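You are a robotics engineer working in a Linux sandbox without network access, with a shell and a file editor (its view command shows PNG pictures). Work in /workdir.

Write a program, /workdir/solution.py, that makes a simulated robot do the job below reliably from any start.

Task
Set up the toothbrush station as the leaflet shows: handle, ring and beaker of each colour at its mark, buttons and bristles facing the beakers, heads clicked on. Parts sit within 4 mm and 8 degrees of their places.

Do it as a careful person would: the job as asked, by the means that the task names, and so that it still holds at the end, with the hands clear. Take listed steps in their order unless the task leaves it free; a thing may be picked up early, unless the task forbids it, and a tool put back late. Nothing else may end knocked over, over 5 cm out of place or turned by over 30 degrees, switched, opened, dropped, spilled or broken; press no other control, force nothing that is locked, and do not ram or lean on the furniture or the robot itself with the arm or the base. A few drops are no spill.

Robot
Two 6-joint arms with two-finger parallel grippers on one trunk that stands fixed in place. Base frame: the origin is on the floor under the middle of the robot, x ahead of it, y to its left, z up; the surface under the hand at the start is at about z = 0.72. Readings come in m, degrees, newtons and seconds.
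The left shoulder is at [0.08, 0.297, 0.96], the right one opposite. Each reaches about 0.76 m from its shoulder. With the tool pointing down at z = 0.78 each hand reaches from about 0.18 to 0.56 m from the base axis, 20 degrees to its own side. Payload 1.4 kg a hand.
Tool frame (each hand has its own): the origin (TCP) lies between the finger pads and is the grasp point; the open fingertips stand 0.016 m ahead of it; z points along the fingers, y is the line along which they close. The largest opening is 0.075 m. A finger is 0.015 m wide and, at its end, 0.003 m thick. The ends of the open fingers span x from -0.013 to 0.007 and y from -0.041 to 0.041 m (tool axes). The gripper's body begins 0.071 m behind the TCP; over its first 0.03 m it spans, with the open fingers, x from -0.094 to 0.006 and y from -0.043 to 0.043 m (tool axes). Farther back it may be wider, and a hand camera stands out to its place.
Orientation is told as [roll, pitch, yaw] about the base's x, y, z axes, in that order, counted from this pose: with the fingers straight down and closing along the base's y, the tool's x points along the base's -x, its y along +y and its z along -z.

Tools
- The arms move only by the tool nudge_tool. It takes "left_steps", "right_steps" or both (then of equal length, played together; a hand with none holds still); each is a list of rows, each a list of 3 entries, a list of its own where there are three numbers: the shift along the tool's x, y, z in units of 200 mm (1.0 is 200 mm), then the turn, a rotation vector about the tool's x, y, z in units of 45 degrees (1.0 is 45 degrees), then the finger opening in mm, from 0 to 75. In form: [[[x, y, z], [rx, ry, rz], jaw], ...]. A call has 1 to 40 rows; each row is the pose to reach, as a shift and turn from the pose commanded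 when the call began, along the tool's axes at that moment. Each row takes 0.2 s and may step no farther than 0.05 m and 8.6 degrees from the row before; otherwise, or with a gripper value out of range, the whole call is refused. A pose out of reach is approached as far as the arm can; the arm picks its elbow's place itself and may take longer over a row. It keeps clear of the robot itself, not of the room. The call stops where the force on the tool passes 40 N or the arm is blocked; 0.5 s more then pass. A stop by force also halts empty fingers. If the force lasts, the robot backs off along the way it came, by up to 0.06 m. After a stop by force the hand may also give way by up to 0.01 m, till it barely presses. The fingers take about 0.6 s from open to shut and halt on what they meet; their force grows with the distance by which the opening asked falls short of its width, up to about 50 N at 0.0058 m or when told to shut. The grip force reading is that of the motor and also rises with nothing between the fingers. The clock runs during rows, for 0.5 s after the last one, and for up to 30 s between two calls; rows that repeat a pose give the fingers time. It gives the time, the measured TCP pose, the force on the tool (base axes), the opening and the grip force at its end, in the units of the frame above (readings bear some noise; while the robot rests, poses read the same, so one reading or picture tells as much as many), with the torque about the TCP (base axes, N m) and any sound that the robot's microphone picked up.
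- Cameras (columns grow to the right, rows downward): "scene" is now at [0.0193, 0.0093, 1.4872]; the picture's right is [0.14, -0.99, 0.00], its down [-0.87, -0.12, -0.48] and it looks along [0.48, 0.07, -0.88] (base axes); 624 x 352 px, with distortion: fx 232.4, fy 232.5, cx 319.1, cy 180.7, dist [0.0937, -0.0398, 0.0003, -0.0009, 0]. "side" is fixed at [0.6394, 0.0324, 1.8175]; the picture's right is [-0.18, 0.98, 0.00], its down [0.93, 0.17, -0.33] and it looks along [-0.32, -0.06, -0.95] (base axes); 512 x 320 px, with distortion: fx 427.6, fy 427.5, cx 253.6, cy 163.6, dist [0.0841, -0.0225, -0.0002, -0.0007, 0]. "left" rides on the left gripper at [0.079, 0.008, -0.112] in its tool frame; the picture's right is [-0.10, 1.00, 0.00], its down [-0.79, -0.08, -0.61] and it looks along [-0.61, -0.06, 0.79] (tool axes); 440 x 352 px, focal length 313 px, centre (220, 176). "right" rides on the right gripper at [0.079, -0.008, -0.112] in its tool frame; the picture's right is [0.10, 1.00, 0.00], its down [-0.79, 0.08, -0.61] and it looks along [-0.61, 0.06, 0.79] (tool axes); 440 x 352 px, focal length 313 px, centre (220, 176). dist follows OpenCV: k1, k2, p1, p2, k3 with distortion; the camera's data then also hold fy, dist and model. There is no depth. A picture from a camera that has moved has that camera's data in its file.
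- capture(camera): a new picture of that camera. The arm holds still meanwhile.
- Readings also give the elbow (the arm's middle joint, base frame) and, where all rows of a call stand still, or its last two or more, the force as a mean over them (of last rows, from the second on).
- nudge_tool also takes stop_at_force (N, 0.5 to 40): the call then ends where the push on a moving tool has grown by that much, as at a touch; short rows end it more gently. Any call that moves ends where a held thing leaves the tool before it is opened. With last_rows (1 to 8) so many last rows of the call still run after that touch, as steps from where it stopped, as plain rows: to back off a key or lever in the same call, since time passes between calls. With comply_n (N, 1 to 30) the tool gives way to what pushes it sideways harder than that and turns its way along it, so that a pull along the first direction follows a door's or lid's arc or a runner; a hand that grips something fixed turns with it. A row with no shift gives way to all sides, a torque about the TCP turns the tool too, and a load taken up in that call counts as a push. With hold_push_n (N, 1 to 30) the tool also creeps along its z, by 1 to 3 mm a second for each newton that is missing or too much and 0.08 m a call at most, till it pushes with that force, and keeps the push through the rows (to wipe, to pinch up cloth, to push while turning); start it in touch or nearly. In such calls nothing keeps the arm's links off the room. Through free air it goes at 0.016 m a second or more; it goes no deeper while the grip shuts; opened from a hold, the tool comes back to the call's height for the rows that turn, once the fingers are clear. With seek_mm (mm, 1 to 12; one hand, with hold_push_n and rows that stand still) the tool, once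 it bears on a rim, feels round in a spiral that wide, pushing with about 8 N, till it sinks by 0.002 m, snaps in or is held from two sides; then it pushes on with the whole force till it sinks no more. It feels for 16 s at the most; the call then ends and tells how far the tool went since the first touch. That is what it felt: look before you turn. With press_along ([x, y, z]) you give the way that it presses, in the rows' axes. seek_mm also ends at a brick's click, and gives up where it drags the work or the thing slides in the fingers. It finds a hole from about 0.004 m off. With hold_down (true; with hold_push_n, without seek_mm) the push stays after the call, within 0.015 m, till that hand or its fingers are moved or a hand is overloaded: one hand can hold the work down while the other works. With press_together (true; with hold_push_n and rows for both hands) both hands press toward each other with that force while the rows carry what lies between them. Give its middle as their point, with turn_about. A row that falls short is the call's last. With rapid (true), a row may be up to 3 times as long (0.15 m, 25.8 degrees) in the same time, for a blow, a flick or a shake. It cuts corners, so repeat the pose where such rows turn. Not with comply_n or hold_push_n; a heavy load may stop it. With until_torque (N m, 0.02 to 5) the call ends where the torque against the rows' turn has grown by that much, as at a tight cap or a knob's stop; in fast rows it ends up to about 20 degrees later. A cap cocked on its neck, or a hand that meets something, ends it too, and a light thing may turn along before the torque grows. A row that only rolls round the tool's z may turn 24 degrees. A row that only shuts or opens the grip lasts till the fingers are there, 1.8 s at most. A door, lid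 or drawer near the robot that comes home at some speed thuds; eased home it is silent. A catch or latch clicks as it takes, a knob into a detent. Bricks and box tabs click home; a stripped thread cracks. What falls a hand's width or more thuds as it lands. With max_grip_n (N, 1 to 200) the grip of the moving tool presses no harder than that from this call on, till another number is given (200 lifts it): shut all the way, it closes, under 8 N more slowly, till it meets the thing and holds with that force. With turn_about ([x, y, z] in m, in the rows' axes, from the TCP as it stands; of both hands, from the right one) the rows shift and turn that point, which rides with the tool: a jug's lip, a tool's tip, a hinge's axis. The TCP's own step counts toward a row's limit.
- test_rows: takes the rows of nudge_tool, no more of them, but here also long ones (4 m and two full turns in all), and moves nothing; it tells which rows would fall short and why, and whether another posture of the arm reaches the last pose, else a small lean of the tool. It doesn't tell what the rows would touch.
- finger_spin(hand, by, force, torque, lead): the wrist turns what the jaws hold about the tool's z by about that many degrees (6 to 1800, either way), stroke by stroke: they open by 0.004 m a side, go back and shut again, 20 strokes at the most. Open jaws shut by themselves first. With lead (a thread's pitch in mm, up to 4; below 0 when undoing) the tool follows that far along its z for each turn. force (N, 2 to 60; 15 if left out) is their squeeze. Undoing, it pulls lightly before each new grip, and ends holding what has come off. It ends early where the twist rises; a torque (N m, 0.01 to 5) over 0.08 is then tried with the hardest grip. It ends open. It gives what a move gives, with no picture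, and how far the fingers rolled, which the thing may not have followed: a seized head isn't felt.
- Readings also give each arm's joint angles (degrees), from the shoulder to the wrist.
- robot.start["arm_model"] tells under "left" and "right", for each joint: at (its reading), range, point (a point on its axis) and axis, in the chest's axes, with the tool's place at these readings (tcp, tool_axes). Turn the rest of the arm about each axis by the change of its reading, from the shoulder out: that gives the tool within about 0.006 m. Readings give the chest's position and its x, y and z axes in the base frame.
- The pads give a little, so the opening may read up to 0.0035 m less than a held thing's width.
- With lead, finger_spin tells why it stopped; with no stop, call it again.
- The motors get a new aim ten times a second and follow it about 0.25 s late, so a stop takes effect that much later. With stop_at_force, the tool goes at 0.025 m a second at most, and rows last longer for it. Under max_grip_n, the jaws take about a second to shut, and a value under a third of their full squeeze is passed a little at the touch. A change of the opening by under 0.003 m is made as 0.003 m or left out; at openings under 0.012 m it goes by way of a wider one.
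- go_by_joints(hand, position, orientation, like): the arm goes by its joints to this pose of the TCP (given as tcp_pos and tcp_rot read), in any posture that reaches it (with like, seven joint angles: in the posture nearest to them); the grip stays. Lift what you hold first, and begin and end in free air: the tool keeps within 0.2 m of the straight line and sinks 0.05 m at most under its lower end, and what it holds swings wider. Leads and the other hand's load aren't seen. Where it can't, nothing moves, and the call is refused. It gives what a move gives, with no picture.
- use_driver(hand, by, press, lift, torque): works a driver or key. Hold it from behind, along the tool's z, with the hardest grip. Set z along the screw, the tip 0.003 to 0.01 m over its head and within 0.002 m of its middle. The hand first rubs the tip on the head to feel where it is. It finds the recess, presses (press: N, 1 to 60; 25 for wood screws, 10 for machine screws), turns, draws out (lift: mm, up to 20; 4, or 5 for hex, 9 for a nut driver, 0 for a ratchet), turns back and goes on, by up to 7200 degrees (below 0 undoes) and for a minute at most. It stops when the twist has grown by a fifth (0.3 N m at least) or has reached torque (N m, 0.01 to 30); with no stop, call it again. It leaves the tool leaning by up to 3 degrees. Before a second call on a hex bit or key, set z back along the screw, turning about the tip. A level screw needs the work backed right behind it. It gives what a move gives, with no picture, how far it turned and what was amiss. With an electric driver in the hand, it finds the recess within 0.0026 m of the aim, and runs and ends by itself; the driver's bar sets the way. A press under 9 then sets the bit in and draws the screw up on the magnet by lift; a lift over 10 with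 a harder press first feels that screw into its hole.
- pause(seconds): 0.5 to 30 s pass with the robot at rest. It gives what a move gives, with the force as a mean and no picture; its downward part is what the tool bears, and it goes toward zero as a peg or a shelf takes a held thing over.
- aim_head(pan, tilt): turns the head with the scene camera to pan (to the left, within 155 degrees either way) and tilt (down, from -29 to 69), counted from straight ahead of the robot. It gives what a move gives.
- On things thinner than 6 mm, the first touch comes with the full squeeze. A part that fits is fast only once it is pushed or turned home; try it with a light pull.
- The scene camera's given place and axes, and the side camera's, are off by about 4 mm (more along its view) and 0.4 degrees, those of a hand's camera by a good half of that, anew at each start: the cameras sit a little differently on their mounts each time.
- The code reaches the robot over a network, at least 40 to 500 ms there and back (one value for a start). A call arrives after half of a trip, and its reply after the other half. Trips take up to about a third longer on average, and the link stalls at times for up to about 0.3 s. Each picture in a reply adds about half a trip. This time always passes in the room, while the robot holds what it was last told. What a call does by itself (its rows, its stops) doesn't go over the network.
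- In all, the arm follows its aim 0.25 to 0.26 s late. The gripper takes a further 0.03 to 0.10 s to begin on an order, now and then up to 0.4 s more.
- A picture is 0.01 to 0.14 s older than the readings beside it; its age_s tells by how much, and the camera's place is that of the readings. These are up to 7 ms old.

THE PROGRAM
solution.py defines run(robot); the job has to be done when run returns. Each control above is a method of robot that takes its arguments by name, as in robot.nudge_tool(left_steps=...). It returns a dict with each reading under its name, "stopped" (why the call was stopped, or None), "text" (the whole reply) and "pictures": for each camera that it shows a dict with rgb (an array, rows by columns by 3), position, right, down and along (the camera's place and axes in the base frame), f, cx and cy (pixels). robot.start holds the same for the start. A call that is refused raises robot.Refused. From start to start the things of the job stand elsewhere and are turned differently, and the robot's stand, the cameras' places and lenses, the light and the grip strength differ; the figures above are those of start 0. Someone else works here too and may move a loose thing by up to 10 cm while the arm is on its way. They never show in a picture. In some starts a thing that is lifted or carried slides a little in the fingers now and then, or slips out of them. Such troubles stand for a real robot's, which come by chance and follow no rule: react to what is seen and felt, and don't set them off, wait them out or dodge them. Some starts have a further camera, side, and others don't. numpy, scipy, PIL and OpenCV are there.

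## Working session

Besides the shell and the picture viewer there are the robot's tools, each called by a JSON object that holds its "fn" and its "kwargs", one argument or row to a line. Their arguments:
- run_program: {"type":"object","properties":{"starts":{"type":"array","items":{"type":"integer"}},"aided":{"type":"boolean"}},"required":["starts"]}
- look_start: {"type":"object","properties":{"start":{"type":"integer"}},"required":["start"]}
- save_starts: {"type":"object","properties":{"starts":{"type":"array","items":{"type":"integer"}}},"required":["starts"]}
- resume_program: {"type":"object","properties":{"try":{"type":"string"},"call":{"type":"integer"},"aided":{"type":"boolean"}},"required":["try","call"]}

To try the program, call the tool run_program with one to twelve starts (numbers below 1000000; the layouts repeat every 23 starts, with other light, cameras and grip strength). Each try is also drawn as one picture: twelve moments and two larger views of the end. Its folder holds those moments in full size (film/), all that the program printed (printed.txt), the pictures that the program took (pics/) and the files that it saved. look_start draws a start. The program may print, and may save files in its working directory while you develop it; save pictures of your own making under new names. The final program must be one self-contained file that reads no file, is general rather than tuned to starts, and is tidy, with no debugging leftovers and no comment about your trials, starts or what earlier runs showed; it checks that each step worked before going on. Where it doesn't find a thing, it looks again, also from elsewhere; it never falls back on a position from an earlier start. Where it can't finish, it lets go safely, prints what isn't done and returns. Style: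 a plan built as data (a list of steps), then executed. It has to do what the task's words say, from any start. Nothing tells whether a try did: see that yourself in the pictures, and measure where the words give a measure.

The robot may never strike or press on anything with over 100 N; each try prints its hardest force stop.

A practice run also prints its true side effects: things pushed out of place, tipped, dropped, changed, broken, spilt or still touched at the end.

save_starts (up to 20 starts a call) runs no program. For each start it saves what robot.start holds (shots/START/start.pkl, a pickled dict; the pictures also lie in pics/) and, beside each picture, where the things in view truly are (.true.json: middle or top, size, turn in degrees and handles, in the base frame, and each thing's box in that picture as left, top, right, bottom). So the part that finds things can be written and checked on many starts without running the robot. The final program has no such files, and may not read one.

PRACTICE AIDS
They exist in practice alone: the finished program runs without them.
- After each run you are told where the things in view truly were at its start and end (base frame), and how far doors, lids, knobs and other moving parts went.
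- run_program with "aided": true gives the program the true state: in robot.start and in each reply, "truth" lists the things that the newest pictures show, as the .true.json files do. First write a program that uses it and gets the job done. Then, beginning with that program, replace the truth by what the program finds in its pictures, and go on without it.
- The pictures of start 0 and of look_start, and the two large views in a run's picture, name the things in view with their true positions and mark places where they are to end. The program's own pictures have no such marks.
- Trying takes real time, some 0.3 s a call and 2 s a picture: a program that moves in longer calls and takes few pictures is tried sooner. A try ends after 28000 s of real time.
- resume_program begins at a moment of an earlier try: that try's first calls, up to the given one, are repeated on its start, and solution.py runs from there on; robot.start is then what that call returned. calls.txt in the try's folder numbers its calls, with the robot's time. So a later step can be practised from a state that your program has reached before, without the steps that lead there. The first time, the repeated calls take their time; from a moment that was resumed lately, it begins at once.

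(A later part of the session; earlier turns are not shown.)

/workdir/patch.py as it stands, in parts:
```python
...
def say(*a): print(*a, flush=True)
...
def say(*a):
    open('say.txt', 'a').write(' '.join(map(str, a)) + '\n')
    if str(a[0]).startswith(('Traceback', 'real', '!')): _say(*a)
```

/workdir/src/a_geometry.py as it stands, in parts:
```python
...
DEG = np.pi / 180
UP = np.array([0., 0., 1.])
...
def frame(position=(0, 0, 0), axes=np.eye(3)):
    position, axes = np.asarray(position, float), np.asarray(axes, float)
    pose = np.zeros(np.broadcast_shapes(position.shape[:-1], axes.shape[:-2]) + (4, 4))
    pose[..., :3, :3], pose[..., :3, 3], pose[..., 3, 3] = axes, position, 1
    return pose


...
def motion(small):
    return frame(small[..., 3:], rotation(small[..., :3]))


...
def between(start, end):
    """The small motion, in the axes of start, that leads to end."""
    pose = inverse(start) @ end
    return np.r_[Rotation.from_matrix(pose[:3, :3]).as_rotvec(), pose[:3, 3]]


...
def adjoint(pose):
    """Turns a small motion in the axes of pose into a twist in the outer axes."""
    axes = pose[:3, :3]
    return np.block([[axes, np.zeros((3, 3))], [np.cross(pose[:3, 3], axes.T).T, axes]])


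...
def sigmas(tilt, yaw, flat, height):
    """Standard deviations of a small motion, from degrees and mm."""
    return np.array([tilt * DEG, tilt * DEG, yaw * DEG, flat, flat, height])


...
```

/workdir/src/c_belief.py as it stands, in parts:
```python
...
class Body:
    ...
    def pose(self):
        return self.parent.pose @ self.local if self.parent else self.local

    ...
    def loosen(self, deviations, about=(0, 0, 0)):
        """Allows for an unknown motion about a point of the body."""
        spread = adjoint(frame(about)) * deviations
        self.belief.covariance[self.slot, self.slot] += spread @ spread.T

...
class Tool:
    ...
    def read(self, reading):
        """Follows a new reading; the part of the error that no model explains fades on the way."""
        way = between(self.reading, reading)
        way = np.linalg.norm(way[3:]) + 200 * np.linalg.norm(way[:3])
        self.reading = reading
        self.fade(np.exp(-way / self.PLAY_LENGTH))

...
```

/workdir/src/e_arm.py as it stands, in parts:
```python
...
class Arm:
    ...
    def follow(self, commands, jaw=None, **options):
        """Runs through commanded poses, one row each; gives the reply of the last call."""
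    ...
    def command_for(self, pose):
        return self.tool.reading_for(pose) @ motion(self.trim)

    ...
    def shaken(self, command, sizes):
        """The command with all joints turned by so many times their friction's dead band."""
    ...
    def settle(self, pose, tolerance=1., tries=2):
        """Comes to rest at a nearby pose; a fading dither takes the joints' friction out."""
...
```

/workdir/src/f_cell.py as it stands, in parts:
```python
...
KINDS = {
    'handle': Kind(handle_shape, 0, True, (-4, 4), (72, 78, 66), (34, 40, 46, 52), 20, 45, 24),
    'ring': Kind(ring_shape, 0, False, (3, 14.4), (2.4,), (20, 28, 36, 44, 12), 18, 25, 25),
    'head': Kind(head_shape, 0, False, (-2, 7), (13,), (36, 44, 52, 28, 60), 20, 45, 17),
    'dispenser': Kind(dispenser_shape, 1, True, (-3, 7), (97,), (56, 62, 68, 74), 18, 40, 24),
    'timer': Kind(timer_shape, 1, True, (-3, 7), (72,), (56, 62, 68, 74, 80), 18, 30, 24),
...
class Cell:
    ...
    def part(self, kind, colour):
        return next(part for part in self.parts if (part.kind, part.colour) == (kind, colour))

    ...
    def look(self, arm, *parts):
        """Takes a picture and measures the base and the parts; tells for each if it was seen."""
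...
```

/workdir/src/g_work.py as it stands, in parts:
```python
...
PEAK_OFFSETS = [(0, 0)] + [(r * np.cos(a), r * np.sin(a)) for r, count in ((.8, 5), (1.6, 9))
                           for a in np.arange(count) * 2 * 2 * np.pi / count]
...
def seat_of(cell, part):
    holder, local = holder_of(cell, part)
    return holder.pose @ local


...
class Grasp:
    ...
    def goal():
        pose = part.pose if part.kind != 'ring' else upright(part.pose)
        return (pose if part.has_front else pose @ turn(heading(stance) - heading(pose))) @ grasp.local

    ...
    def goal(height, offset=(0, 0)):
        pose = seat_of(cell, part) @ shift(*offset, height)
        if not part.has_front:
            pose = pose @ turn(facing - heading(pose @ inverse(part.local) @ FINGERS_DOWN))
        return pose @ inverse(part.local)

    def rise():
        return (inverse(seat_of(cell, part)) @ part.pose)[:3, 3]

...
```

```bash
cd /workdir; cat src/f_cell.py
```

```text
# ---------------------------------------------------------------------------- the work cell

SEARCH_X, SEARCH_Y = (180, 720), (-620, 620)
MAP_CELL = 5.
STANDING = sigmas(.7, 25, 6, 2.5)


Kind = collections.namedtuple('Kind', 'shape hand racked pad heights tilts opening squeeze depth')
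Kind.__doc__ = """How a kind of part is handled.

pad is the point between the pads (tool x and z) that takes the part's axis at one of the heights,
with one of the tilts; opening is added to its width; depth is how far it sinks into its seat.
"""
KINDS = {
    'handle': Kind(handle_shape, 0, True, (-4, 4), (72, 78, 66), (34, 40, 46, 52), 20, 45, 24),
    'ring': Kind(ring_shape, 0, False, (3, 14.4), (2.4,), (20, 28, 36, 44, 12), 18, 25, 25),
    'head': Kind(head_shape, 0, False, (-2, 7), (13,), (36, 44, 52, 28, 60), 20, 45, 17),
    'dispenser': Kind(dispenser_shape, 1, True, (-3, 7), (97,), (56, 62, 68, 74), 18, 40, 24),
    'timer': Kind(timer_shape, 1, True, (-3, 7), (72,), (56, 62, 68, 74, 80), 18, 30, 24),
    'beaker': Kind(beaker_shape, 1, False, (-5, 2), (58, 50), (40, 48, 32, 56, 24), 22, 25, 6),
}


class Part(Body):
    """A part of the station; it is known once it has been found in a picture."""

    def __init__(self, belief, kind, colour, shape):
        super().__init__(belief, None, np.eye(4), STANDING, shape, f'{colour} {kind}'.strip())
        self.kind, self.colour = kind, colour
        self.known, self.placed = False, False
        self.has_front = kind in ('base', 'handle', 'head')

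    @property
    def sunk(self):
        """Up to this height a rack may hide the part."""
        return 22 if self.parent is None and self.kind in KINDS and KINDS[self.kind].racked else -np.inf


class Cell:
    """The robot and what it knows of the table."""

    def __init__(self, robot):
        self.robot, self.belief = robot, Belief()
        self.arms = [Arm(self, 'left'), Arm(self, 'right')]
        self.base = Part(self.belief, 'base', '', base_shape())
        colours = dict(dispenser=('mint', 'orange'), timer=('sand',))
        self.parts = [Part(self.belief, name, colour, kind.shape(colour))
                      for name, kind in KINDS.items() for colour in colours.get(name, BRUSH_COLOURS)]
        self.trunk, self.earlier = trunk_solids(), []
        self.map_axes = [np.arange(*span, MAP_CELL) for span in (SEARCH_X, SEARCH_Y)]
        self.bare = np.zeros([len(axis) for axis in self.map_axes], bool)

    def part(self, kind, colour):
        return next(part for part in self.parts if (part.kind, part.colour) == (kind, colour))

    def bodies(self):
        grippers = [body for arm in self.arms for body in (arm.palm, *arm.fingers)]
        return [part for part in (self.base, *self.parts) if part.known] + grippers

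    def call(self, control, **arguments):
        reply = getattr(self.robot, control)(**arguments)
        for arm in self.arms:
            arm.take(reply)
        return reply

    # -- looking

    def fit(self, view, body, extra):
        doubt = body.doubt(view.camera) + extra
        distance = np.linalg.norm(body.pose[:3, 3] - view.camera.pose[:3, 3])
        wide = np.sqrt(np.trace(doubt[3:, 3:])) * view.focal / distance > 2.5
        fit = view.track(body, view.search(body, doubt) if wide else np.zeros(6), doubt)
        fit.surprise = fit.small @ np.linalg.solve(doubt, fit.small)
        return fit

    def observe(self, view, body, moved=None):
        """Measures a body in a picture: True if seen, False if missing, None if out of sight.

        moved holds the deviations and the pivot of a motion that may have happened unnoticed.
        """
        fit = self.fit(view, body, np.diag(sigmas(.3, .3, .4, .4) ** 2))
        if moved and (fit.share < .85 or fit.surprise > 12):
            spread = adjoint(frame(moved[1])) * moved[0]
            loose = self.fit(view, body, spread @ spread.T)
            if loose.count >= 12 and loose.share > .7 and (
                    loose.share > fit.share + .1 or fit.surprise > 20 and loose.share > fit.share - .03):
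                body.loosen(*moved)
                fit = loose
        if fit.count < 12:
            return None
        if fit.share < .62 or fit.surprise > 40:
            return False
        self.belief.fuse(body.against(view.camera), fit.information, fit.pull)
        return True

    def leeway(self, part):
        """The deviations and the pivot of what may happen to a part between two looks."""
        if isinstance(part.parent, Tool):
            return sigmas(5, 4, 3, 5), inverse(part.local)[:3, 3]
        if part is self.base:
            return sigmas(.1, 4, 8, .2), (0, 0, 0)
        return (sigmas(1.5, 4, 1, 3) if part.placed else sigmas(1, 12, 6, 2)), (0, 0, 0)

    def look(self, arm, *parts):
        """Takes a picture and measures the base and the parts; tells for each if it was seen."""
        self.view = view = arm.capture()
        if self.base.known and not arm.balanced:
            pose = self.base.pose @ motion(view.search(self.base, self.base.doubt(view.camera)))
            white = view.balance(self.base, pose)
            if white is not None:
                arm.white = arm.white * white
        seen = {part: self.observe(view, part, self.leeway(part))
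                for part in dict.fromkeys((self.base, *parts)) if part.known}
        arm.balanced |= bool(seen.get(self.base))
        return seen

    def detect(self, view, part):
        """Searches a whole picture for a part that stands on the table or on a tray."""
        places = grid(*self.map_axes, (TABLE + 4,))
        places = places[view.within(view.project(shift(z=part.shape.centre[2]), places), 0)]
        poses, best = frame(places) @ turn(-90), (0, None)
        merit = view.promise(part, poses)
        poses, merit = poses[merit > .1], merit[merit > .1]
        for earlier in self.earlier if len(poses) else ():
            merit += .6 * earlier.promise(part, poses)
        for pose, promise in peaks(poses, merit, 3):
            part.restart(None, pose, STANDING)
            fit = self.fit(view, part, 0)
            pose = pose @ motion(fit.small)
            agreement = view.scores(part, pose, pose[None])[0]
            if fit.count >= 12 and fit.share > .6 and agreement > .4:
                best = max(best, (fit.share + agreement + promise, pose), key=lambda pair: pair[0])
        if best[0]:
            part.restart(None, upright(best[1]), STANDING)
            self.stand(part)
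            part.known = bool(self.observe(view, part))
            view.bodies, view.maps = self.bodies(), {}
        return part.known

    def stand(self, part):
        """Takes in that a part stands upright on the table or on a tray."""
        pose = upright(part.pose)
        pose[2, 3] = TABLE + (4 if part.kind == 'ring' else 5)
        part.assume(None, pose, sigmas(.7, np.inf, np.inf, 2.5))

    def chart(self, view, margin):
        """Notes where the picture shows bare table."""
        size = 2 * margin + 1
        wood = cv2.erode(np.uint8(likeness(view.rgb, 'wood') > .4), np.ones((size, size), np.uint8))
        points = grid(*self.map_axes, (TABLE,))
        ahead = carry(inverse(view.camera.pose), points)[:, 2] > 50
        shown = pick_pixels(np.float32(wood), view.project(np.eye(4), points)) > .9
        self.bare |= (shown & ahead).reshape(self.bare.shape)

    # -- searching

    def overview(self, pan=0., tilt=60.):
        """Finds the base roughly with the head's camera, and charts the table."""
        for arm in self.arms:
            arm.park()
        self.call('aim_head', pan=pan, tilt=tilt)
        picture = self.robot.capture(camera='scene')['pictures']['scene']
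        view = View(picture, Fixture(self.belief, None, picture_pose(picture)), WHITE, [])
        poses = frame(grid(self.map_axes[0][::2], np.arange(-300, 300, 10), (TABLE,)))
        poses = (poses[:, None] @ turn(np.arange(0, 360, 8))).reshape(-1, 4, 4)
        for pose, _ in peaks(poses, view.promise(self.base, poses), 1):
            self.base.restart(None, pose, sigmas(.1, 5, 8, .5))
            pose = pose @ motion(view.search(self.base, self.base.doubt(None)))
            self.base.restart(None, frame((*pose[:2, 3], TABLE)) @ turn(heading(pose)),
                              sigmas(.1, 3, 7, .5))
            self.base.known = True
            view.balance(self.base, self.base.pose)
            self.chart(view, 1)
        self.earlier = [view.frozen()]
        return view

    def view_from_above(self, arm, point, swing=0., distance=340.):
        """Brings a hand's camera high over a point; swing turns it off the arm's own bearing."""
        outward = np.degrees(np.arctan2(point[1] - SHOULDER[1] * arm.side, point[0] - SHOULDER[0]))
        pose = arm.vantage(np.array([point]), (distance, distance + 40), (45, 55, 65, 75, 85),
                           lambda bearing, far, elevation: abs(wrap(bearing - outward - swing)) / 40
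                           + abs(elevation - 55) / 30 + far / 100, self.bodies())
        if pose is not None:
            arm.travel(pose)
        return pose is not None

    def measure_base(self, arm, swings):
        """Looks at the base and at the hand's own fingers, which calibrates that arm."""
        seen = False
        for swing in swings:
            if self.view_from_above(arm, self.base.pose[:3, 3], swing * arm.side, 320.):
                seen |= bool(self.look(arm)[self.base])
                for finger in arm.fingers:
                    self.observe(self.view, finger)
        return seen

    def search(self, arm, parts, spots):
        """Looks at one spot after another till all of the parts are found."""
        for x, y in spots:
            if all(part.known for part in parts):
                break
            if self.view_from_above(arm, np.array([x, y, TABLE + 30])):
                self.look(arm, *parts)
                for part in parts:
                    if not part.known:
                        self.detect(self.view, part)
                self.earlier.append(self.view.frozen())
        return all(part.known for part in parts)
```

```bash
cd /workdir; cat src/g_work.py; echo -------; cat exp3.py; echo ------; cat patch.py; cat mk.sh s.sh; echo -----; cat dev.py
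```

```text
# ---------------------------------------------------------------------------- picking and placing

APPROACH = 45.
PEAK_OFFSETS = [(0, 0)] + [(r * np.cos(a), r * np.sin(a)) for r, count in ((.8, 5), (1.6, 9))
                           for a in np.arange(count) * 2 * 2 * np.pi / count]


def holder_of(cell, part):
    """The body that takes a part, and the part's place on it."""
    if part.kind in ('ring', 'head'):
        return cell.part('handle', part.colour), shift(z=SHOULDER_Z if part.kind == 'ring' else COLLAR_TOP)
    return cell.base, shift(MARK_X[part.colour], RECESS_Y if part.kind == 'beaker' else POCKET_Y, SEAT_Z)


def seat_of(cell, part):
    holder, local = holder_of(cell, part)
    return holder.pose @ local


def width_of(part, height):
    """The part's width across the fingers at a height."""
    solid = next(solid for solid in part.shape.solids[::-1]
                 if solid.low[2] <= height and solid.low[1] < 0 < solid.high[1])
    return 2 * solid.high[0] if height > solid.high[2] else 2 * (
        100 - solid.entry(np.array([100., 0, height]), np.array([[-1., 0, 0]]))[0])


def backed_off(poses, distance):
    """Tool poses drawn back along the fingers."""
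    return poses @ shift(z=-distance)


class Grasp:
    """A hand's pose on a part, and the turn about its axis with which the part is set in."""

    def __init__(self, part, height, tilt, yaw, twist=0.):
        kind = KINDS[part.kind]
        self.local = hand_pose((0, 0, height), yaw, tilt) @ shift(-kind.pad[0], 0, -kind.pad[1])
        self.height, self.tilt, self.yaw, self.twist = height, tilt, yaw, twist
        self.width = width_of(part, height)
        self.opening = min(self.width + kind.opening, OPEN)


def best_of(arm, paths, jaw, ignore, bonus):
    """Of paths (rows of tool poses), the index and the merit of the roomiest one within reach."""
    slack = arm.slack(paths).min(1)
    hope = np.minimum(slack / 2, 12) + bonus
    best = None, -np.inf
    for k in np.argsort(-hope):
        if slack[k] > 3 and hope[k] > best[1]:
            gap = arm.clearance(paths[k], jaw, ignore, floor_height=-np.inf).min()
            merit = hope[k] - 3 * max(0, 6 - gap) - .5 * max(0, 14 - gap)
            if gap > 0 and merit > best[1]:
                best = k, merit
    return best


def plan_grasp(cell, arm, part):
    """The grasp that leaves the most room both where the part stands and at its seat."""
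    kind, seat, start = KINDS[part.kind], seat_of(cell, part), upright(part.pose)
    holder = holder_of(cell, part)[0]
    yaws = {'handle': np.array([90.]), 'head': np.arange(50., 131, 10)}.get(part.kind, np.arange(0., 360, 10))
    best = None, -np.inf
    for rank, (height, tilt) in enumerate(itertools.product(kind.heights, kind.tilts)):
        if 12 - rank * .7 < best[1]:
            break
        grasps = [Grasp(part, height, tilt, yaw) for yaw in yaws]
        tools = np.array([grasp.local for grasp in grasps])
        taking = start @ np.stack([tools, backed_off(tools, APPROACH), shift(z=30) @ tools], 1)
        setting = seat @ np.stack([tools, backed_off(tools, 25), shift(z=kind.depth + 8) @ tools], 1)
        in_hand = carry(inverse(tools[0]), part.shape.cloud)
        if min(solid.distance(in_hand).min() for solid in arm.palm.shape.solids) < 4:
            continue
        ignore = (part, holder, cell.part('ring', part.colour)) if holder is not cell.base else (part,)
        groups = [[k] for k in range(len(yaws))] if part.has_front else [list(range(len(yaws)))]
        for group in groups:
            square = -abs(wrap(yaws[group] - 90)) / 40
            take, first = best_of(arm, taking[group], grasps[0].opening, (part,), 0 * square)
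            put, second = best_of(arm, setting[group], grasps[0].width + 6, ignore, square)
            if take is not None and put is not None and min(first, second) - rank * .7 > best[1]:
                grasp = grasps[group[take]]
                grasp.twist = yaws[group[put]] - grasp.yaw
                best = grasp, min(first, second) - rank * .7
    if best[0] is None:
        raise Trouble(f'there is no clear grasp of the {part.name}')
    return best[0]


def neighbours(cell, part, reach=110):
    return [other for other in cell.parts if other.known and other is not part
            and np.linalg.norm(other.pose[:2, 3] - part.pose[:2, 3]) < reach]


def pick(cell, arm, part):
    """Takes a part from where it stands, and gives the grasp."""
    kind, grasp = KINDS[part.kind], plan_grasp(cell, arm, part)
    stance = upright(part.pose)

    def goal():
        pose = part.pose if part.kind != 'ring' else upright(part.pose)
        return (pose if part.has_front else pose @ turn(heading(stance) - heading(pose))) @ grasp.local

    arm.travel(backed_off(goal(), APPROACH), grasp.opening)
    if not cell.look(arm, part)[part]:
        part.known = False
        raise Trouble(f'the {part.name} is no longer where it was')
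    arm.move(backed_off(goal(), 22), pace=8)
    arm.settle(goal(), tries=1)
    if cell.look(arm, part)[part] is False:
        arm.move(backed_off(arm.pose, APPROACH))
        part.known = False
        raise Trouble(f'the {part.name} is no longer where it was')
    if np.linalg.norm(between(arm.pose, goal())[3:]) > 1.2:
        arm.settle(goal(), tries=1)
    arm.set_jaw(0, max_grip_n=kind.squeeze)
    if abs(arm.width - grasp.width) > 5:
        arm.set_jaw(grasp.opening)
        arm.move(backed_off(arm.pose, APPROACH))
        raise Trouble(f'the fingers missed the {part.name}')
    part.attach(arm.tool)
    arm.held = part
    part.loosen(sigmas(1.5, 3, 1.2, .6), (0, 0, grasp.height))
    arm.move(shift(z=kind.depth + 12 if kind.racked else 30) @ arm.pose, pace=6)
    return grasp


def watch(cell, carrier, goal, point, subjects):
    """Sets the other hand's camera where it sees a point from the side, with the carrier at goal."""
    observer = carrier.other
    facing = heading(goal @ FINGERS_DOWN)
    points = point + grid((-8, 8), (-8, 8), (2, 14))
    with carrier.imagined(goal):
        pose = observer.vantage(points, (150, 180, 210, 250, 300), (15, 25, 35, 45),
                                lambda bearing, far, elevation: abs(abs(wrap(bearing - facing)) - 80) / 25
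                                + far / 60 + abs(elevation - 28) / 25, subjects)
    if pose is None:
        raise Trouble('the other hand finds no place to watch from')
    observer.travel(pose, OPEN)


def place(cell, arm, part, grasp):
    """Sets a held part into its seat."""
    kind, holder = KINDS[part.kind], holder_of(cell, part)[0]
    facing = heading(seat_of(cell, part) @ turn(grasp.twist) @ grasp.local @ FINGERS_DOWN)

    def goal(height, offset=(0, 0)):
        pose = seat_of(cell, part) @ shift(*offset, height)
        if not part.has_front:
            pose = pose @ turn(facing - heading(pose @ inverse(part.local) @ FINGERS_DOWN))
        return pose @ inverse(part.local)

    def rise():
        return (inverse(seat_of(cell, part)) @ part.pose)[:3, 3]

    hover = goal(kind.depth + 8)
    watch(cell, arm, hover, carry(seat_of(cell, part), np.array([[0, 0, kind.depth]]))[0], (part, holder))
    front = frame(-50 * turn(facing)[:3, 0] + 6 * UP) @ hover
    arm.travel(front)
    cell.look(arm, part, holder)
    arm.move(goal(kind.depth + 10), pace=8)
    arm.settle(goal(kind.depth + 6), tries=1)
    cell.look(arm.other, part, holder)
    cell.look(arm, part, holder)
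    say('   hover', rise(), 'doubt', np.sqrt(np.diag(part.doubt(holder))) / sigmas(1, 1, 1, 1))
    arm.settle(goal(kind.depth + 3), tries=1)
    cell.look(arm.other, part, holder)
    say('   hover', rise(), 'rot', between(seat_of(cell, part), part.pose)[:3] / DEG)
    for offset in PEAK_OFFSETS:
        arm.settle(goal(kind.depth + 2.5, offset), tries=1)
        before = rise()
        commands = [arm.command_for(goal(kind.depth + 2.5 - k, offset)) for k in range(1, 11)]
        arm.follow([arm.shaken(command, [(-1) ** k])[0] for k, command in enumerate(commands)] + commands[-1:])
        say('   peck', np.array(offset), before, '->', rise(), arm.force)
        if rise()[2] < kind.depth - 4:
            break
    else:
        raise Trouble(f'the {part.name} does not go in')
    commands = [arm.command_for(goal(height, offset)) for height in np.arange(kind.depth - 9, -9, -2)]
    arm.follow([arm.shaken(command, [(-1) ** k])[0] for k, command in enumerate(commands)] + commands[-1:])
    say('   seated', rise(), arm.force)
    hook(cell, arm, part, goal, rise)
    arm.follow(line(arm.command, arm.command_for(arm.pose), 4))
    arm.set_jaw(arm.width + 8)
    arm.held, part.placed = None, True
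    part.attach(holder)
    part.loosen(sigmas(1, 2, .6, 1.5))
    arm.move(backed_off(arm.pose, APPROACH), pace=6)
    cell.look(arm.other, part, holder)
    say('   left', rise(), 'rot', between(seat_of(cell, part), part.pose)[:3] / DEG)


-------


def hook(cell, arm, part, goal, rise):
    if part.colour in ('blue', 'yellow') and part.kind == 'handle':
        cell.look(arm.other, part)
        home = arm.command_for(arm.pose)
        for d in ((0, 0, -10), (0, 0, -22), (0, 0, -35), (0, 0, -15), (8, 0, -20), (-8, 0, -20), (0, 8, -20), (0, -8, -20), (0, 0, -5)):
            c = shift(*d) @ home
            arm.follow(line(arm.command, c, 5) + [c] * 2); LOG.setdefault('press', []).append((arm.side, c, arm.tool.reading.copy(), LOG['calls'][-1][3]))
        say('   pressed', rise())

def run(robot):
    cell = Cell(robot)
    cell.overview()
    for arm in cell.arms:
        cell.measure_base(arm, (0, 45)); arm.park()
    y0 = cell.base.pose[1, 3]; x0 = cell.base.pose[0, 3]
    for arm, kinds in zip(cell.arms, (('handle', 'ring', 'head'), ('dispenser', 'timer', 'beaker'))):
        parts = [p for p in cell.parts if p.kind in kinds]
        spots = [(x, y0 + arm.side * y) for x, y in ((500, 310), (350, 310), (600, 310), (400, 420), (400, 220))]
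        say(cell.search(arm, parts, spots), [p.name for p in parts if not p.known])
        arm.park()
    for part in cell.parts[:4]:
        arm = cell.arms[KINDS[part.kind].hand]; NOTE[0] = part.name; say('==', part.name)
        grasp = pick(cell, arm, part); say('   grasp', grasp.height, grasp.tilt, grasp.yaw, grasp.twist, 'width', arm.width, grasp.width)
        place(cell, arm, part, grasp)
    for arm in cell.arms: arm.park()
------


# ======================= development logging
import pickle, copy, time, traceback
np.set_printoptions(precision=1, suppress=True, linewidth=200)
LOG = dict(views=[], calls=[]); TRUTH = {}; T0 = time.time(); NOTE = ['']
def say(*a): print(*a, flush=True)
class Spy:
    def __init__(s, r): s.r, s.start, s.Refused, s.n = r, r.start, r.Refused, 0
    def __getattr__(s, k):
        def f(**a):
            rep = getattr(s.r, k)(**a); s.n += 1
            for t in rep.get('truth', ()) if isinstance(rep.get('truth', ()), (list, tuple)) else rep['truth']['things']: TRUTH[t['name']] = t
            if k == 'capture': LOG['pic'] = rep['pictures'][a['camera']]
            else:
                LOG['calls'].append((s.n, k, {x: v for x, v in a.items() if 'steps' not in x}, {x: v for x, v in rep.items() if x not in ('pictures', 'truth')}, [arm.command.copy() for arm in CELL[0].arms]))
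                if rep.get('stopped'): say(f'   #{s.n} STOPPED', rep['stopped'])
                for w in ('thud', 'click', 'crack', 'sound', 'heard'):
                    if w in rep['text'].lower(): say(f'   #{s.n} SOUND', [l for l in rep['text'].split('\n') if w in l.lower()]); break
            return rep
        return f
CELL = []
def truth_of(part):
    for n, t in TRUTH.items():
        if part.kind in n and (part.colour in n): return frame([t['centre'][0]*1e3, t['centre'][1]*1e3, t['foot_top_z'][0]*1e3]) @ turn(t['yaw']), t
    return None, None
def snapshot(view):
    return dict(n=CELL[0].robot.n, note=NOTE[0], pic=LOG.get('pic'), cam=view.camera.pose.copy(), white=[a.white for a in CELL[0].arms if a.camera is view.camera],
                bodies=[(b.name, b.pose.copy(), getattr(b, 'kind', ''), getattr(b, 'colour', ''), [a.side for a in CELL[0].arms if b is a.palm] + [s for a in CELL[0].arms for f, s in zip(a.fingers, (1, -1)) if f is b], b.parent is view.camera.parent) for b in CELL[0].bodies()])
_init, _look, _observe, _fit, _detect, _overview = Cell.__init__, Cell.look, Cell.observe, Cell.fit, Cell.detect, Cell.overview
def init(self, robot): CELL.append(self); _init(self, Spy(robot))
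LINE = []
def fit(self, view, body, extra):
    f = _fit(self, view, body, extra); LOG['fit'] = f; return f
def observe(self, view, body, moved=None):
    before = body.pose.copy(); fits = []
    def fit2(v, b, e): f = _fit(self, v, b, e); fits.append(f); return f
    self.fit = fit2; r = _observe(self, view, body, moved); del self.fit
    if r is not None:
        s = f"{body.name}{'' if r else ' MISS'} " + '/'.join(f'n{f.count} {f.share:.2f} x{f.surprise:.0f}' for f in fits) + f' d{np.linalg.norm(fits[-1].small[3:]):.1f}'
        LINE.append(s)
    return r
def look(self, arm, *parts):
    flush(); r = _look(self, arm, *parts); LOG['views'].append(snapshot(self.view))
    say(f' #{self.robot.n} v{len(LOG["views"])-1} {arm.name[0].upper()}:', '; '.join(LINE)); LINE.clear(); return r
def flush():
    if LINE: say('    +', '; '.join(LINE)); LINE.clear()
def detect(self, view, part):
    r = _detect(self, view, part); LINE.clear()
    if r:
        t = truth_of(part)[0]; say('    found', part.name, part.pose[:3, 3], round(heading(part.pose)), '' if t is None else f'err {part.pose[:3, 3]-t[:3, 3]}')
        LOG['views'][-1] = snapshot(view)
    return r
def overview(self, *a, **k):
    v = _overview(self, *a, **k); LOG['views'].append(snapshot(v)); t = truth_of(self.base)[0]
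    say('overview', self.base.known, self.base.pose[:3, 3], round(heading(self.base.pose)), '' if t is None else f'err {self.base.pose[:3, 3]-t[:3, 3]}'); return v
Cell.__init__, Cell.look, Cell.observe, Cell.detect, Cell.overview = init, look, observe, detect, overview
_run = run
def run(robot):
    try: _run(robot)
    except Exception: flush(); say(traceback.format_exc()[-1500:])
    finally:
        flush(); LOG.pop('pic', 0); LOG.pop('fit', 0)
        if CELL: LOG['bare'] = CELL[0].bare
        pickle.dump(LOG, open('log.pkl', 'wb')); say(f'real {time.time()-T0:.0f}s cpu {time.process_time():.0f}s')
QUIET = [False]
_say = say
def say(*a):
    open('say.txt', 'a').write(' '.join(map(str, a)) + '\n')
    if str(a[0]).startswith(('Traceback', 'real', '!')): _say(*a)
cd /workdir; cat src/[a-z]_*.py $1 patch.py > solution.py; python3 -c "import solution"; python3 -m pyflakes solution.py 2>/dev/null | head
sed 's/  */ /g' /workdir/runs/$1*/say.txt | grep -v "^ File\|~~" | cut -c1-${2:-200}
-----
import pickle,glob,sys,json,time,copy
exec(''.join(open(f).read() for f in sorted(glob.glob('/workdir/src/[a-z]_*.py'))))
from view import grid as tiles
from scipy.spatial import cKDTree
np.set_printoptions(precision=2,suppress=True,linewidth=190)
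class Loose:
    sunk=-np.inf
    def __init__(s,pose,shape=None,name='',parent=None): s.pose,s.shape,s.name,s.parent=pose,shape,name,parent
_sh={}
def shape_for(name,kind,colour,side):
    k=(name,tuple(side))
    if k not in _sh:
        _sh[k]={'base':base_shape,'handle':lambda:handle_shape(colour),'ring':lambda:ring_shape(colour),'beaker':lambda:beaker_shape(colour),'dispenser':lambda:dispenser_shape(colour),'timer':lambda:timer_shape(0),'head':lambda:head_shape(0),
          'finger':lambda:finger_shape(side[0]),'palm':lambda:palm_shape(side[0])}[kind or name]()
    return _sh[k]
def load(run): return pickle.load(open(glob.glob(f'/workdir/runs/{run}*/log.pkl')[0],'rb'))
def restore(s):
    cam=Loose(s['cam'].copy(),parent='tool'); B=[]
    for n,p,k,c,side,own in s['bodies']:
        if n in('finger','palm') and own: b=Fixture(None,None,p.copy(),shape_for(n,k,c,side),n); b.parent=Loose(np.eye(4)); cam.parent=cam.parent if cam.parent!='tool' else b.parent; b.parent=cam.parent
        else: b=Loose(p.copy(),shape_for(n,k,c,side),n)
        b.kind,b.colour=k,c; B.append(b)
    v=View(s['pic'],cam,s['white'][0] if s['white'] else WHITE,B); v.flip=bool(s['white']); return v
def overlay(view,bodies=None,s=2,box=None,label='',wire=False):
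    im=cv2.resize(np.uint8(np.clip(view.rgb*215,0,255))[...,::-1],None,fx=s,fy=s,interpolation=cv2.INTER_CUBIC)
    for b in view.bodies if bodies is None else bodies:
        if all(x.colour is None for x in b.shape.solids):
            if wire:
                for x in b.shape.solids:
                    if (carry(inverse(view.camera.pose)@b.pose,x.points)[:,2]>15).all(): cv2.polylines(im,[cv2.convexHull(np.int32((view.project(b.pose,x.points)+.5)*s))],True,(255,255,0),1)
            continue
        P,N,S,px,o=view.outline(b,b.pose)
        if not len(P): continue
        e,sure,_=view.find_edges(S,px,o,2.5)
        for p,q,w in zip(px,e,sure):
            c=np.int32((p+.5)*s); im[c[1]-(s>2):c[1]+1+(s>1),c[0]-(s>2):c[0]+1+(s>1)]=(0,0,255) if w<.3 or np.linalg.norm(p-q)>1 else (0,255,0)
    if box is not None: im=im[max(0,box[1])*s:box[3]*s,max(0,box[0])*s:box[2]*s]
    if view.flip: im=im[::-1,::-1]
    im=np.ascontiguousarray(im); cv2.putText(im,label,(3,14),0,.5,(0,255,255),1); return im
def around(view,b,w=50,h=None):
    c=np.int32(view.project(b.pose,b.shape.centre[None])[0]); h=h or w; return c[0]-w,c[1]-h,c[0]+w,c[1]+h
def fitdims(items,build,D,free,iters=7,loose=sigmas(1,2,1.5,1.5),sig=1.5,dil=.15,keep=False):
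    D=dict(D); homes=[b.pose.copy() for v,b in items]
    for it in range(iters):
        A=np.eye(len(free))/sig**2; g=np.zeros(len(free)); cache={}; shares=[]; rms=[]
        for (v,b),home in zip(items,homes):
            if b.colour not in cache: cache[b.colour]=[build(b.colour,D)]+[build(b.colour,{**D,k:D[k]+.05}) for k in free]
            shapes=cache[b.colour]; b.shape=shapes[0]; g0=np.zeros(6)
            if keep: g0=between(home,b.pose); b.pose=home
            f=v.track(b,g0,np.diag(loose**2)); shares.append(f.share)
            if f.count<15: continue
            b.pose=b.pose@motion(f.small)
            P,N,S,px,o=v.outline(b,b.pose,2.); e,sure,_=v.find_edges(S,px,o,3.5 if it<3 else 2.); r=dot(e-px,o)
            idx=np.array([shapes[0].solids.index(s) for s in S]); res=[]
            for sh in shapes:
                Pc,Nc,Sc=v.contour(Loose(b.pose,sh),b.pose,.5); ic=np.array([sh.solids.index(s) for s in Sc]); pc=v.project(b.pose,Pc)
                oc=unit((Nc@(inverse(v.camera.pose)@b.pose)[:3,:3].T)[:,:2])
                _,j=cKDTree(np.c_[pc,ic*1e3,oc*3]).query(np.c_[px,idx*1e3,o*3]); res.append(dot(pc[j]-px,oc[j]))
            JD=np.clip((np.array(res[1:])-res[0]).T/.05,-6,6)
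            rel=inverse(v.camera.pose)@b.pose; gain=v.focal/carry(rel,P)[:,2]/np.linalg.norm((N@rel[:3,:3].T)[:,:2],axis=1)
            J=np.c_[gain[:,None]*np.c_[np.cross(P,N),N],np.ones(len(P))]; w=sure/(1+(r/(1.5 if it<3 else .6))**2)/.5**2
            H=np.linalg.inv(J.T@(J*w[:,None])+np.diag(1/np.r_[loose,dil]**2)); B=J.T@(JD*w[:,None])
            A+=JD.T@(JD*w[:,None])-B.T@H@B; g+=JD.T@(w*r)-B.T@H@(J.T@(w*r))
            if (sure>.3).any(): rms.append(np.median(abs(r[sure>.3])))
        d=np.linalg.solve(A,g)
        for k,x in zip(free,d): D[k]+=x
    sd=np.sqrt(np.diag(np.linalg.inv(A)))
    print(' '.join(f'{k}={D[k]:.2f}±{s:.2f}' for k,s in zip(free,sd)),'| share',np.round(np.mean(shares),2),'med',np.round(np.mean(rms),2),len(items))
    return D
def gather(runs,kind,far=260,least=30,share=.45,racks=False,wide=sigmas(1,8,4,2),when=lambda s:True):
    items=[]
    for run in runs:
        for s in load(run)['views'][1:]:
            if not when(s) or not s['white']: continue
            v=restore(s)
            for b in list(v.bodies):
                if b.kind!=kind or np.linalg.norm(b.pose[:3,3]-v.camera.pose[:3,3])>far: continue
                if not v.within(v.project(b.pose,b.shape.centre[None]),20).all(): continue
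                D=np.diag(wide**2); f=v.track(b,v.search(b,D),D)
                if f.count>=least and f.share>share:
                    b.pose=b.pose@motion(f.small); items.append((v,b))
                    if racks: b.sunk=22
    return items
def sheet(items,n=6,s=2,w=65,h=115,cols=6):
    cv2.imwrite('v/a.png',tiles([overlay(v,[b],s=s,box=around(v,b,w,h)) for v,b in items[::max(1,len(items)//n)][:n]],cols))
if __name__=='__main__':
    # run columns scale views...
    L=load(sys.argv[1]); ims=[]
    for a in sys.argv[4:]:
        k,*r=a.split(':'); v=restore(L['views'][int(k)]); bx=None
        if r: bx=around(v,[b for b in v.bodies if r[0] in b.name][0],*map(int,r[1:]))
        ims.append(overlay(v,s=int(sys.argv[3]),box=bx,label='v'+k,wire=True))
    cv2.imwrite('v/a.png',tiles(ims,int(sys.argv[2])))
```

View /workdir/start0/pics/000_scene.png

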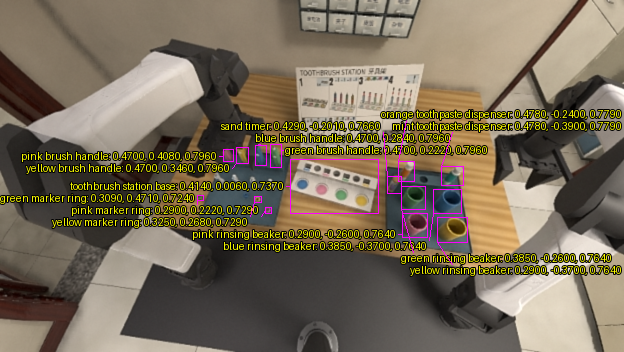

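```bash
cd /workdir; ls runs; sh s.sh 016 260; cat shots/0/pics/000_scene.true.json | head -c 2500
```

```text
002_start1
004_start1
005_start1
006_start1
007_start0
007_start10
008_start0
008_start1
009_start16
009_start18
010_start18
011_start1
012_start0
012_start1
013_start1
014_start0
014_start1
015_start0
016_start0
overview True [419.2 11.7 720. ] -100 err [5.2 5.7 0. ]
 #6 v1 L: base n809 0.92 x2 d12.7
 + finger n101 0.97 x1 d1.6; finger n102 0.96 x2 d0.9
 #8 v2 L: base n837 0.93 x1 d0.7
 + finger n100 0.98 x1 d0.1; finger n101 0.96 x0 d0.2
 #11 v3 R: base n775 0.91 x1 d9.6
 + finger n102 0.96 x1 d1.3; finger n103 0.99 x1 d0.2
 #13 v4 R: base n844 0.90 x0 d0.7
 + finger n103 0.98 x0 d0.1; finger n103 0.97 x1 d0.2
 #16 v5 L: base MISS n198 0.49 x7/n194 0.52 x4 d11.0
 found blue handle [476.7 285.1 724.2] -91 err [ 6.7 1.1 -0.8]
 found pink handle [474.7 408.2 726.6] -90 err [4.7 0.2 1.6]
 found green handle [474.3 224.8 725.4] -91 err [4.3 2.8 0.4]
 found yellow handle [477. 346.7 723.9] -92 err [ 7. 0.7 -1.1]
 found blue head [383.2 348.4 723.8] -88 
 found pink head [381.7 224.6 724.6] -89 
 found green head [382.5 286.4 724.3] -90 
 #18 v6 L: base n238 0.93 x2 d4.3; blue handle n63 0.94 x0 d0.7; green handle n66 0.92 x1 d1.0; yellow handle n64 0.88 x0 d0.2; blue head n38 0.92 x2 d1.1; pink head n39 0.95 x0 d0.6; green head n38 0.92 x1 d0.5
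 found blue ring [344.6 314.2 723.7] -90 err [ 8.6 2.2 -1.3]
 found pink ring [297.7 224.1 723.8] -97 err [ 7.7 2.1 -1.2]
 found green ring [316.9 472.5 722.8] -87 err [7.9 1.5 2.8]
 found yellow ring [333.8 270.2 723.7] -97 err [ 8.8 2.2 -1.3]
 found yellow head [384.2 410.5 724.2] -92 
True []
 #21 v7 R: base n156 0.92 x1 d5.6
 found mint dispenser [ 482.4 -389.8 724.4] -104 err [ 4.4 0.2 -0.6]
 found orange dispenser [ 482.9 -238.6 724.9] -76 err [ 4.9 1.4 -0.1]
 found sand timer [ 432.7 -199.5 725. ] -95 err [ 3.7 1.5 -0. ]
 found blue beaker [ 386.8 -367.8 727.9] -93 err [1.8 2.2 2.9]
 found green beaker [ 388.1 -258.5 726.6] -92 err [3.1 1.5 1.6]
 #23 v8 R: base n271 0.87 x1 d1.1; mint dispenser n22 0.95 x0 d0.2; orange dispenser n53 0.94 x0 d0.5; sand timer n25 0.96 x0 d0.5; blue beaker n55 0.65 x1/n56 0.71 x0 d0.6; green beaker n73 0.73 x1/n73 0.74 x1 d1.7
 found pink beaker [ 293.8 -258. 727.1] -65 err [3.8 2. 2.1]
 #25 v9 R: mint dispenser n42 0.98 x0 d0.6; orange dispenser n63 0.95 x0 d0.3
 #27 v10 R: mint dispenser n64 0.89 x1 d1.2; orange dispenser n72 0.89 x1 d0.9; sand timer n16 0.94 x0 d0.1; blue beaker n81 1.00 x1 d0.5; pink beaker n23 1.00 x1 d0.4; green beaker n93 0.85 x1/n93 0.84 x1 d1.1
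 found yellow beaker [ 294.6 -367.7 723.7] -93 err [ 4.6 2.3 -1.3]
True []
== blue handle
 #30 v11 L: base n50 0.20 x0/n28 0.73 x20 d36.1; blue handle n153 0.78 x9/n148 0.77 x2 d6.0
 #33 v12 L: blue handle n198 0.65 x3/n194 0.64 x0 d1.7
 grasp 72 34 90.0 0.0 width 23.400000000000002 23.149399999823146
 #39 v13 L: base n271 0.11 x28/n363 0.99 x22 d38.7; blue handle MISS n229 0.58 x9/n208 0.47 x9 d21.5
 #42 v14 R: base n636 0.99 x3 d3.1; blue handle n54 0.85 x5 d4.2
 #43 v15 L: base n325 0.99 x1 d0.4; blue handle MISS n240 0.38 x12/n162 0.40 x6 d12.3
 hover [-4.9 -0.8 26.3] doubt [0.4 1.3 2.9 1.6 0.5 0.6]
 #45 v16 R: base n638 0.99 x0 d0.1; blue handle n55 0.84 x1/n54 0.87 x0 d1.6
 hover [-1.7 -0.9 27.5] rot [-0.2 0.2 0.1]
 peck [0 0] [ 0.4 0.2 26.7] -> [ 0.1 5. 23.4] [ 2.6 -1.5 0.5]
 peck [0.8 0. ] [ 0.5 -0.5 24.4] -> [ 1. 1.6 22.8] [-0.8 0.3 0.6]
 peck [-0.6 0.5] [-0.6 0.7 27.4] -> [-0.4 4.3 23.1] [-0.1 -0.5 0.7]
 peck [ 0.2 -0.8] [-0. -1.6 27.5] -> [ 2.9 1.4 22.4] [-4. 1.6 3. ]
 peck [0.2 0.8] [ 0.5 0.3 25.5] -> [ 0.7 4.7 23.3] [-0.5 -0.4 1.1]
 peck [-0.6 -0.5] [-1. -0.1 26.8] -> [-0.9 1.7 22.7] [-2.4 0.6 2.3]
 peck [1.6 0. ] [ 1.8 0.7 26.5] -> [ 1.8 1.6 22.7] [-2.7 0.1 0.6]
 peck [0.3 1.6] [ 1.1 2.1 27.3] -> [ 2.1 4.4 22.9] [-4.4 2.1 2.2]
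 peck [-1.5 0.5] [-1.7 0.9 26.6] -> [-0.6 1.4 22.6] [-1.2 0.1 0.4]
 peck [-0.8 -1.4] [-1.1 -1.7 26.5] -> [ 0.7 1.2 22.8] [ 0.2 -0.4 0.7]
 peck [ 1.2 -1. ] [ 1.4 -0.3 26.9] -> [ 2.3 1.6 22.6] [-0.1 0.8 2. ]
 peck [1.2 1. ] [ 1.4 0.2 27. ] -> [ 3.1 4.7 23.3] [ 2.7 -1.2 0.8]
 peck [-0.8 1.4] [-0.9 1.1 25.6] -> [ 0.7 5.6 23.2] [-0.3 0.4 1.2]
 peck [-1.5 -0.5] [-1.6 -0.5 26.3] -> [-2.7 0.3 20.4] [-0.5 -0.3 0.5]
 peck [ 0.3 -1.6] [ 0.1 -1.9 26.1] -> [ 1.1 1.9 22.5] [-1.9 0.2 0.3]
Traceback (most recent call last):
<run_path>.Trouble: the blue handle does not go in

real 172s cpu 7s
{"time_s": 0.0, "things": [{"name": "toothbrush station base", "centre": [0.414, 0.006, 0.737], "size": [0.296, 0.124, 0.034], "yaw": -100.0, "tilt": 0, "foot_top_z": [0.72, 0.754], "box": [290, 159, 378, 213]}, {"name": "blue brush handle", "centre": [0.47, 0.284, 0.796], "size": [0.024, 0.02, 0.143], "yaw": -90.0, "tilt": 0, "foot_top_z": [0.725, 0.868], "box": [255, 145, 266, 165]}, {"name": "blue marker ring", "centre": [0.336, 0.312, 0.729], "size": [0.019, 0.019, 0.008], "yaw": 57.0, "tilt": 0, "foot_top_z": [0.725, 0.733]}, {"name": "pink brush handle", "centre": [0.47, 0.408, 0.796], "size": [0.024, 0.02, 0.143], "yaw": -90.0, "tilt": 0, "foot_top_z": [0.725, 0.868], "box": [223, 149, 233, 161]}, {"name": "pink marker ring", "centre": [0.29, 0.222, 0.729], "size": [0.019, 0.019, 0.008], "yaw": -90.0, "tilt": 0, "foot_top_z": [0.725, 0.733], "box": [265, 207, 271, 213]}, {"name": "green brush handle", "centre": [0.47, 0.222, 0.796], "size": [0.024, 0.02, 0.143], "yaw": -90.0, "tilt": 0, "foot_top_z": [0.725, 0.868], "box": [270, 144, 281, 167]}, {"name": "green marker ring", "centre": [0.309, 0.471, 0.724], "size": [0.019, 0.019, 0.008], "yaw": -50.0, "tilt": 0, "foot_top_z": [0.72, 0.728], "box":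 [197, 195, 203, 200]}, {"name": "yellow brush handle", "centre": [0.47, 0.346, 0.796], "size": [0.024, 0.02, 0.143], "yaw": -90.0, "tilt": 0, "foot_top_z": [0.725, 0.868], "box": [236, 147, 248, 163]}, {"name": "yellow marker ring", "centre": [0.325, 0.268, 0.729], "size": [0.019, 0.019, 0.008], "yaw": 18.0, "tilt": 0, "foot_top_z": [0.725, 0.733], "box": [254, 196, 261, 202]}, {"name": "blue rinsing beaker", "centre": [0.385, -0.37, 0.764], "size": [0.055, 0.052, 0.078], "yaw": -90.0, "tilt": 0, "foot_top_z": [0.725, 0.803], "box": [433, 189, 461, 213]}, {"name": "pink rinsing beaker", "centre": [0.29, -0.26, 0.764], "size": [0.055, 0.052, 0.078], "yaw": -90.0, "tilt": 0, "foot_top_z": [0.725, 0.803], "box": [402, 213, 427, 237]}, {"name": "green rinsing beaker", "centre": [0.385, -0.26, 0.764], "size": [0.055, 0.052, 0.078], "yaw": -90.0, "tilt": 0, "foot_top_z": [0.725, 0.803], "box": [401, 186, 425, 209]}, {"name": "yellow rinsing beaker", "centre": [0.29, -0.37, 0.764], "size": [0.055, 0.052, 0.078], "yaw": -90.0, "tilt": 0, "foot_top_z": [0.725, 0.803], "box": [437, 217, 467, 242]}, {"name": "mint toothpaste dispenser", "centre": [0.478, -0.39, 0.779], "size": [0.026, 0.026, 0.108], "yaw": -90.0, "tilt": 0, "foot_top_z": [0.725, 0.833], "box": [441, 
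```

```bash
cd /workdir; python3 - <<'E'
import re
p='src/f_cell.py'; s=open(p).read()
s=s.replace("""        fit = self.fit(view, body, np.diag(sigmas(.3, .3, .4, .4) ** 2))
        if moved and (fit.share < .85 or fit.surprise > 12):
            spread = adjoint(frame(moved[1])) * moved[0]
            loose = self.fit(view, body, spread @ spread.T)
            if loose.count >= 12 and loose.share > .7 and (
                    loose.share > fit.share + .1 or fit.surprise > 20 and loose.share > fit.share - .03):
                body.loosen(*moved)
                fit = loose
        if fit.count < 12:
            return None
""","""        fit = self.fit(view, body, np.diag(sigmas(.3, .3, .4, .4) ** 2))
        least = 100 if body is self.base else 12
        if moved and (fit.share < .85 or fit.surprise > 12):
            spread = adjoint(frame(moved[1])) * moved[0]
            loose = self.fit(view, body, spread @ spread.T)
            if loose.count >= 1.5 * least and loose.share > .75 and (
                    loose.share > fit.share + .1 or fit.surprise > 20 and loose.share > fit.share - .03):
                body.loosen(*moved)
                fit = loose
        if fit.count < least:
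            return None
""")
open(p,'w').write(s)
p='src/g_work.py'; s=open(p).read()
a=s.index("    for offset in PEAK_OFFSETS:"); b=s.index("    say('   seated'")
s=s[:a]+"""    insert(cell, arm, part, goal, rise)
"""+s[b:]
open(p,'w').write(s)
s=open('exp3.py').read()
s=s.replace("def run(robot):","""def insert(cell, arm, part, goal, rise):
    kind = KINDS[part.kind]
    seek = part.colour in ('pink', 'green')
    offset = {'pink': (2.5, 0), 'green': (0, -2.5)}.get(part.colour, (0, 0))
    for k in range(3):
        arm.settle(goal(kind.depth + 2.5, offset), tries=1)
        before = rise()
        commands = [arm.command_for(goal(kind.depth + 2.5 - k, offset)) for k in range(1, 9)]
        arm.follow([arm.shaken(command, [(-1) ** k])[0] for k, command in enumerate(commands)] + commands[-1:])
        say('   peck', np.array(offset), before, '->', rise(), arm.force)
        if rise()[2] < kind.depth - 3:
            break
        cell.look(arm.other, part, cell.base); say('   seen', rise(), between(seat_of(cell, part), part.pose)[:3] / DEG)
        if seek or k == 2:
            down = (arm.pose[:3, :3].T @ -UP).tolist()
            r = arm.follow([arm.command] * 2, hold_push_n=8, seek_mm=4, press_along=down)
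            say('   seek', rise(), r['text'][:400]); arm.command = arm.tool.reading @ motion(arm.trim)
            cell.look(arm.other, part, cell.base); say('   seen', rise(), between(seat_of(cell, part), part.pose)[:3] / DEG)
            return
    commands = [arm.command_for(goal(height, offset)) for height in np.arange(kind.depth - 7, -9, -2)]
    arm.follow([arm.shaken(command, [(-1) ** k])[0] for k, command in enumerate(commands)] + commands[-1:])

def run(robot):""")
open('exp3.py','w').write(s)
E
sh mk.sh exp3.py
```

```text
(no output)
```

{"fn": "run_program", "kwargs": {
  "starts": [0],
  "aided": true
}}

```text
start 0: the program ran to its end; ended at 142 s after 70 calls; force stops 0; side effects: none; picture: runs/017_start0/film.png
truly, at the start (base frame, m): toothbrush station base middle [0.414, 0.006, 0.737], turned -100.0 degrees; blue brush handle middle [0.47, 0.284, 0.796], turned -90.0 degrees; blue marker ring middle [0.336, 0.312, 0.729], turned 57.0 degrees; pink brush handle middle [0.47, 0.408, 0.796], turned -90.0 degrees; pink marker ring middle [0.29, 0.222, 0.729], turned -90.0 degrees; green brush handle middle [0.47, 0.222, 0.796], turned -90.0 degrees; green marker ring middle [0.309, 0.471, 0.724], turned -50.0 degrees; yellow brush handle middle [0.47, 0.346, 0.796], turned -90.0 degrees; yellow marker ring middle [0.325, 0.268, 0.729], turned 18.0 degrees; blue rinsing beaker middle [0.385, -0.37, 0.764], turned -90.0 degrees; pink rinsing beaker middle [0.29, -0.26, 0.764], turned -90.0 degrees; green rinsing beaker middle [0.385, -0.26, 0.764], turned -90.0 degrees; yellow rinsing beaker middle [0.29, -0.37, 0.764], turned -90.0 degrees; mint toothpaste dispenser middle [0.478, -0.39, 0.779], turned -90.0 degrees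; sand timer middle [0.429, -0.201, 0.766], turned -154.0 degrees; orange toothpaste dispenser middle [0.478, -0.24, 0.779], turned -90.0 degrees
truly, at the end (base frame, m): toothbrush station base middle [0.415, 0.006, 0.737], turned -100.0 degrees; blue brush handle middle [0.473, 0.108, 0.801], turned -99.0 degrees; blue marker ring middle [0.336, 0.312, 0.729], turned 57.0 degrees; pink brush handle middle [0.47, 0.408, 0.796], turned -90.0 degrees; pink marker ring middle [0.29, 0.222, 0.729], turned -90.0 degrees; green brush handle middle [0.47, 0.222, 0.796], turned -90.0 degrees; green marker ring middle [0.309, 0.471, 0.724], turned -50.0 degrees; yellow brush handle middle [0.47, 0.346, 0.796], turned -90.0 degrees; yellow marker ring middle [0.325, 0.268, 0.729], turned 18.0 degrees; blue rinsing beaker middle [0.385, -0.37, 0.764], turned -90.0 degrees; pink rinsing beaker middle [0.29, -0.26, 0.764], turned -90.0 degrees; green rinsing beaker middle [0.385, -0.26, 0.764], turned -90.0 degrees; yellow rinsing beaker middle [0.29, -0.37, 0.764], turned -90.0 degrees; mint toothpaste dispenser middle [0.478, -0.39, 0.779], turned -90.0 degrees; sand timer middle [0.429, -0.201, 0.766], turned -154.0 degrees; orange toothpaste dispenser middle [0.478, -0.24, 0.779], turned -90.0 degrees
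Traceback (most recent call last):
  File "solution.py", line 1527, in run
    try: _run(robot)
         ~~~~^^^^^^^
  File "solution.py", line 1465, in run
    grasp = pick(cell, arm, part); say('   grasp', grasp.height, grasp.tilt, grasp.yaw, grasp.twist, 'width', arm.width, grasp.width)
  File "solution.py", line 1334, in pick
    kind, grasp = KINDS[part.kind], plan_grasp(cell, arm, part)
                                    ~~~~~~~~~~^^^^^^^^^^^^^^^^^
  File "solution.py", line 1323, in plan_grasp
    raise Trouble(f'there is no clear grasp of the {part.name}')
<run_path>.Trouble: there is no clear grasp of the pink handle

real 184s cpu 7s
```

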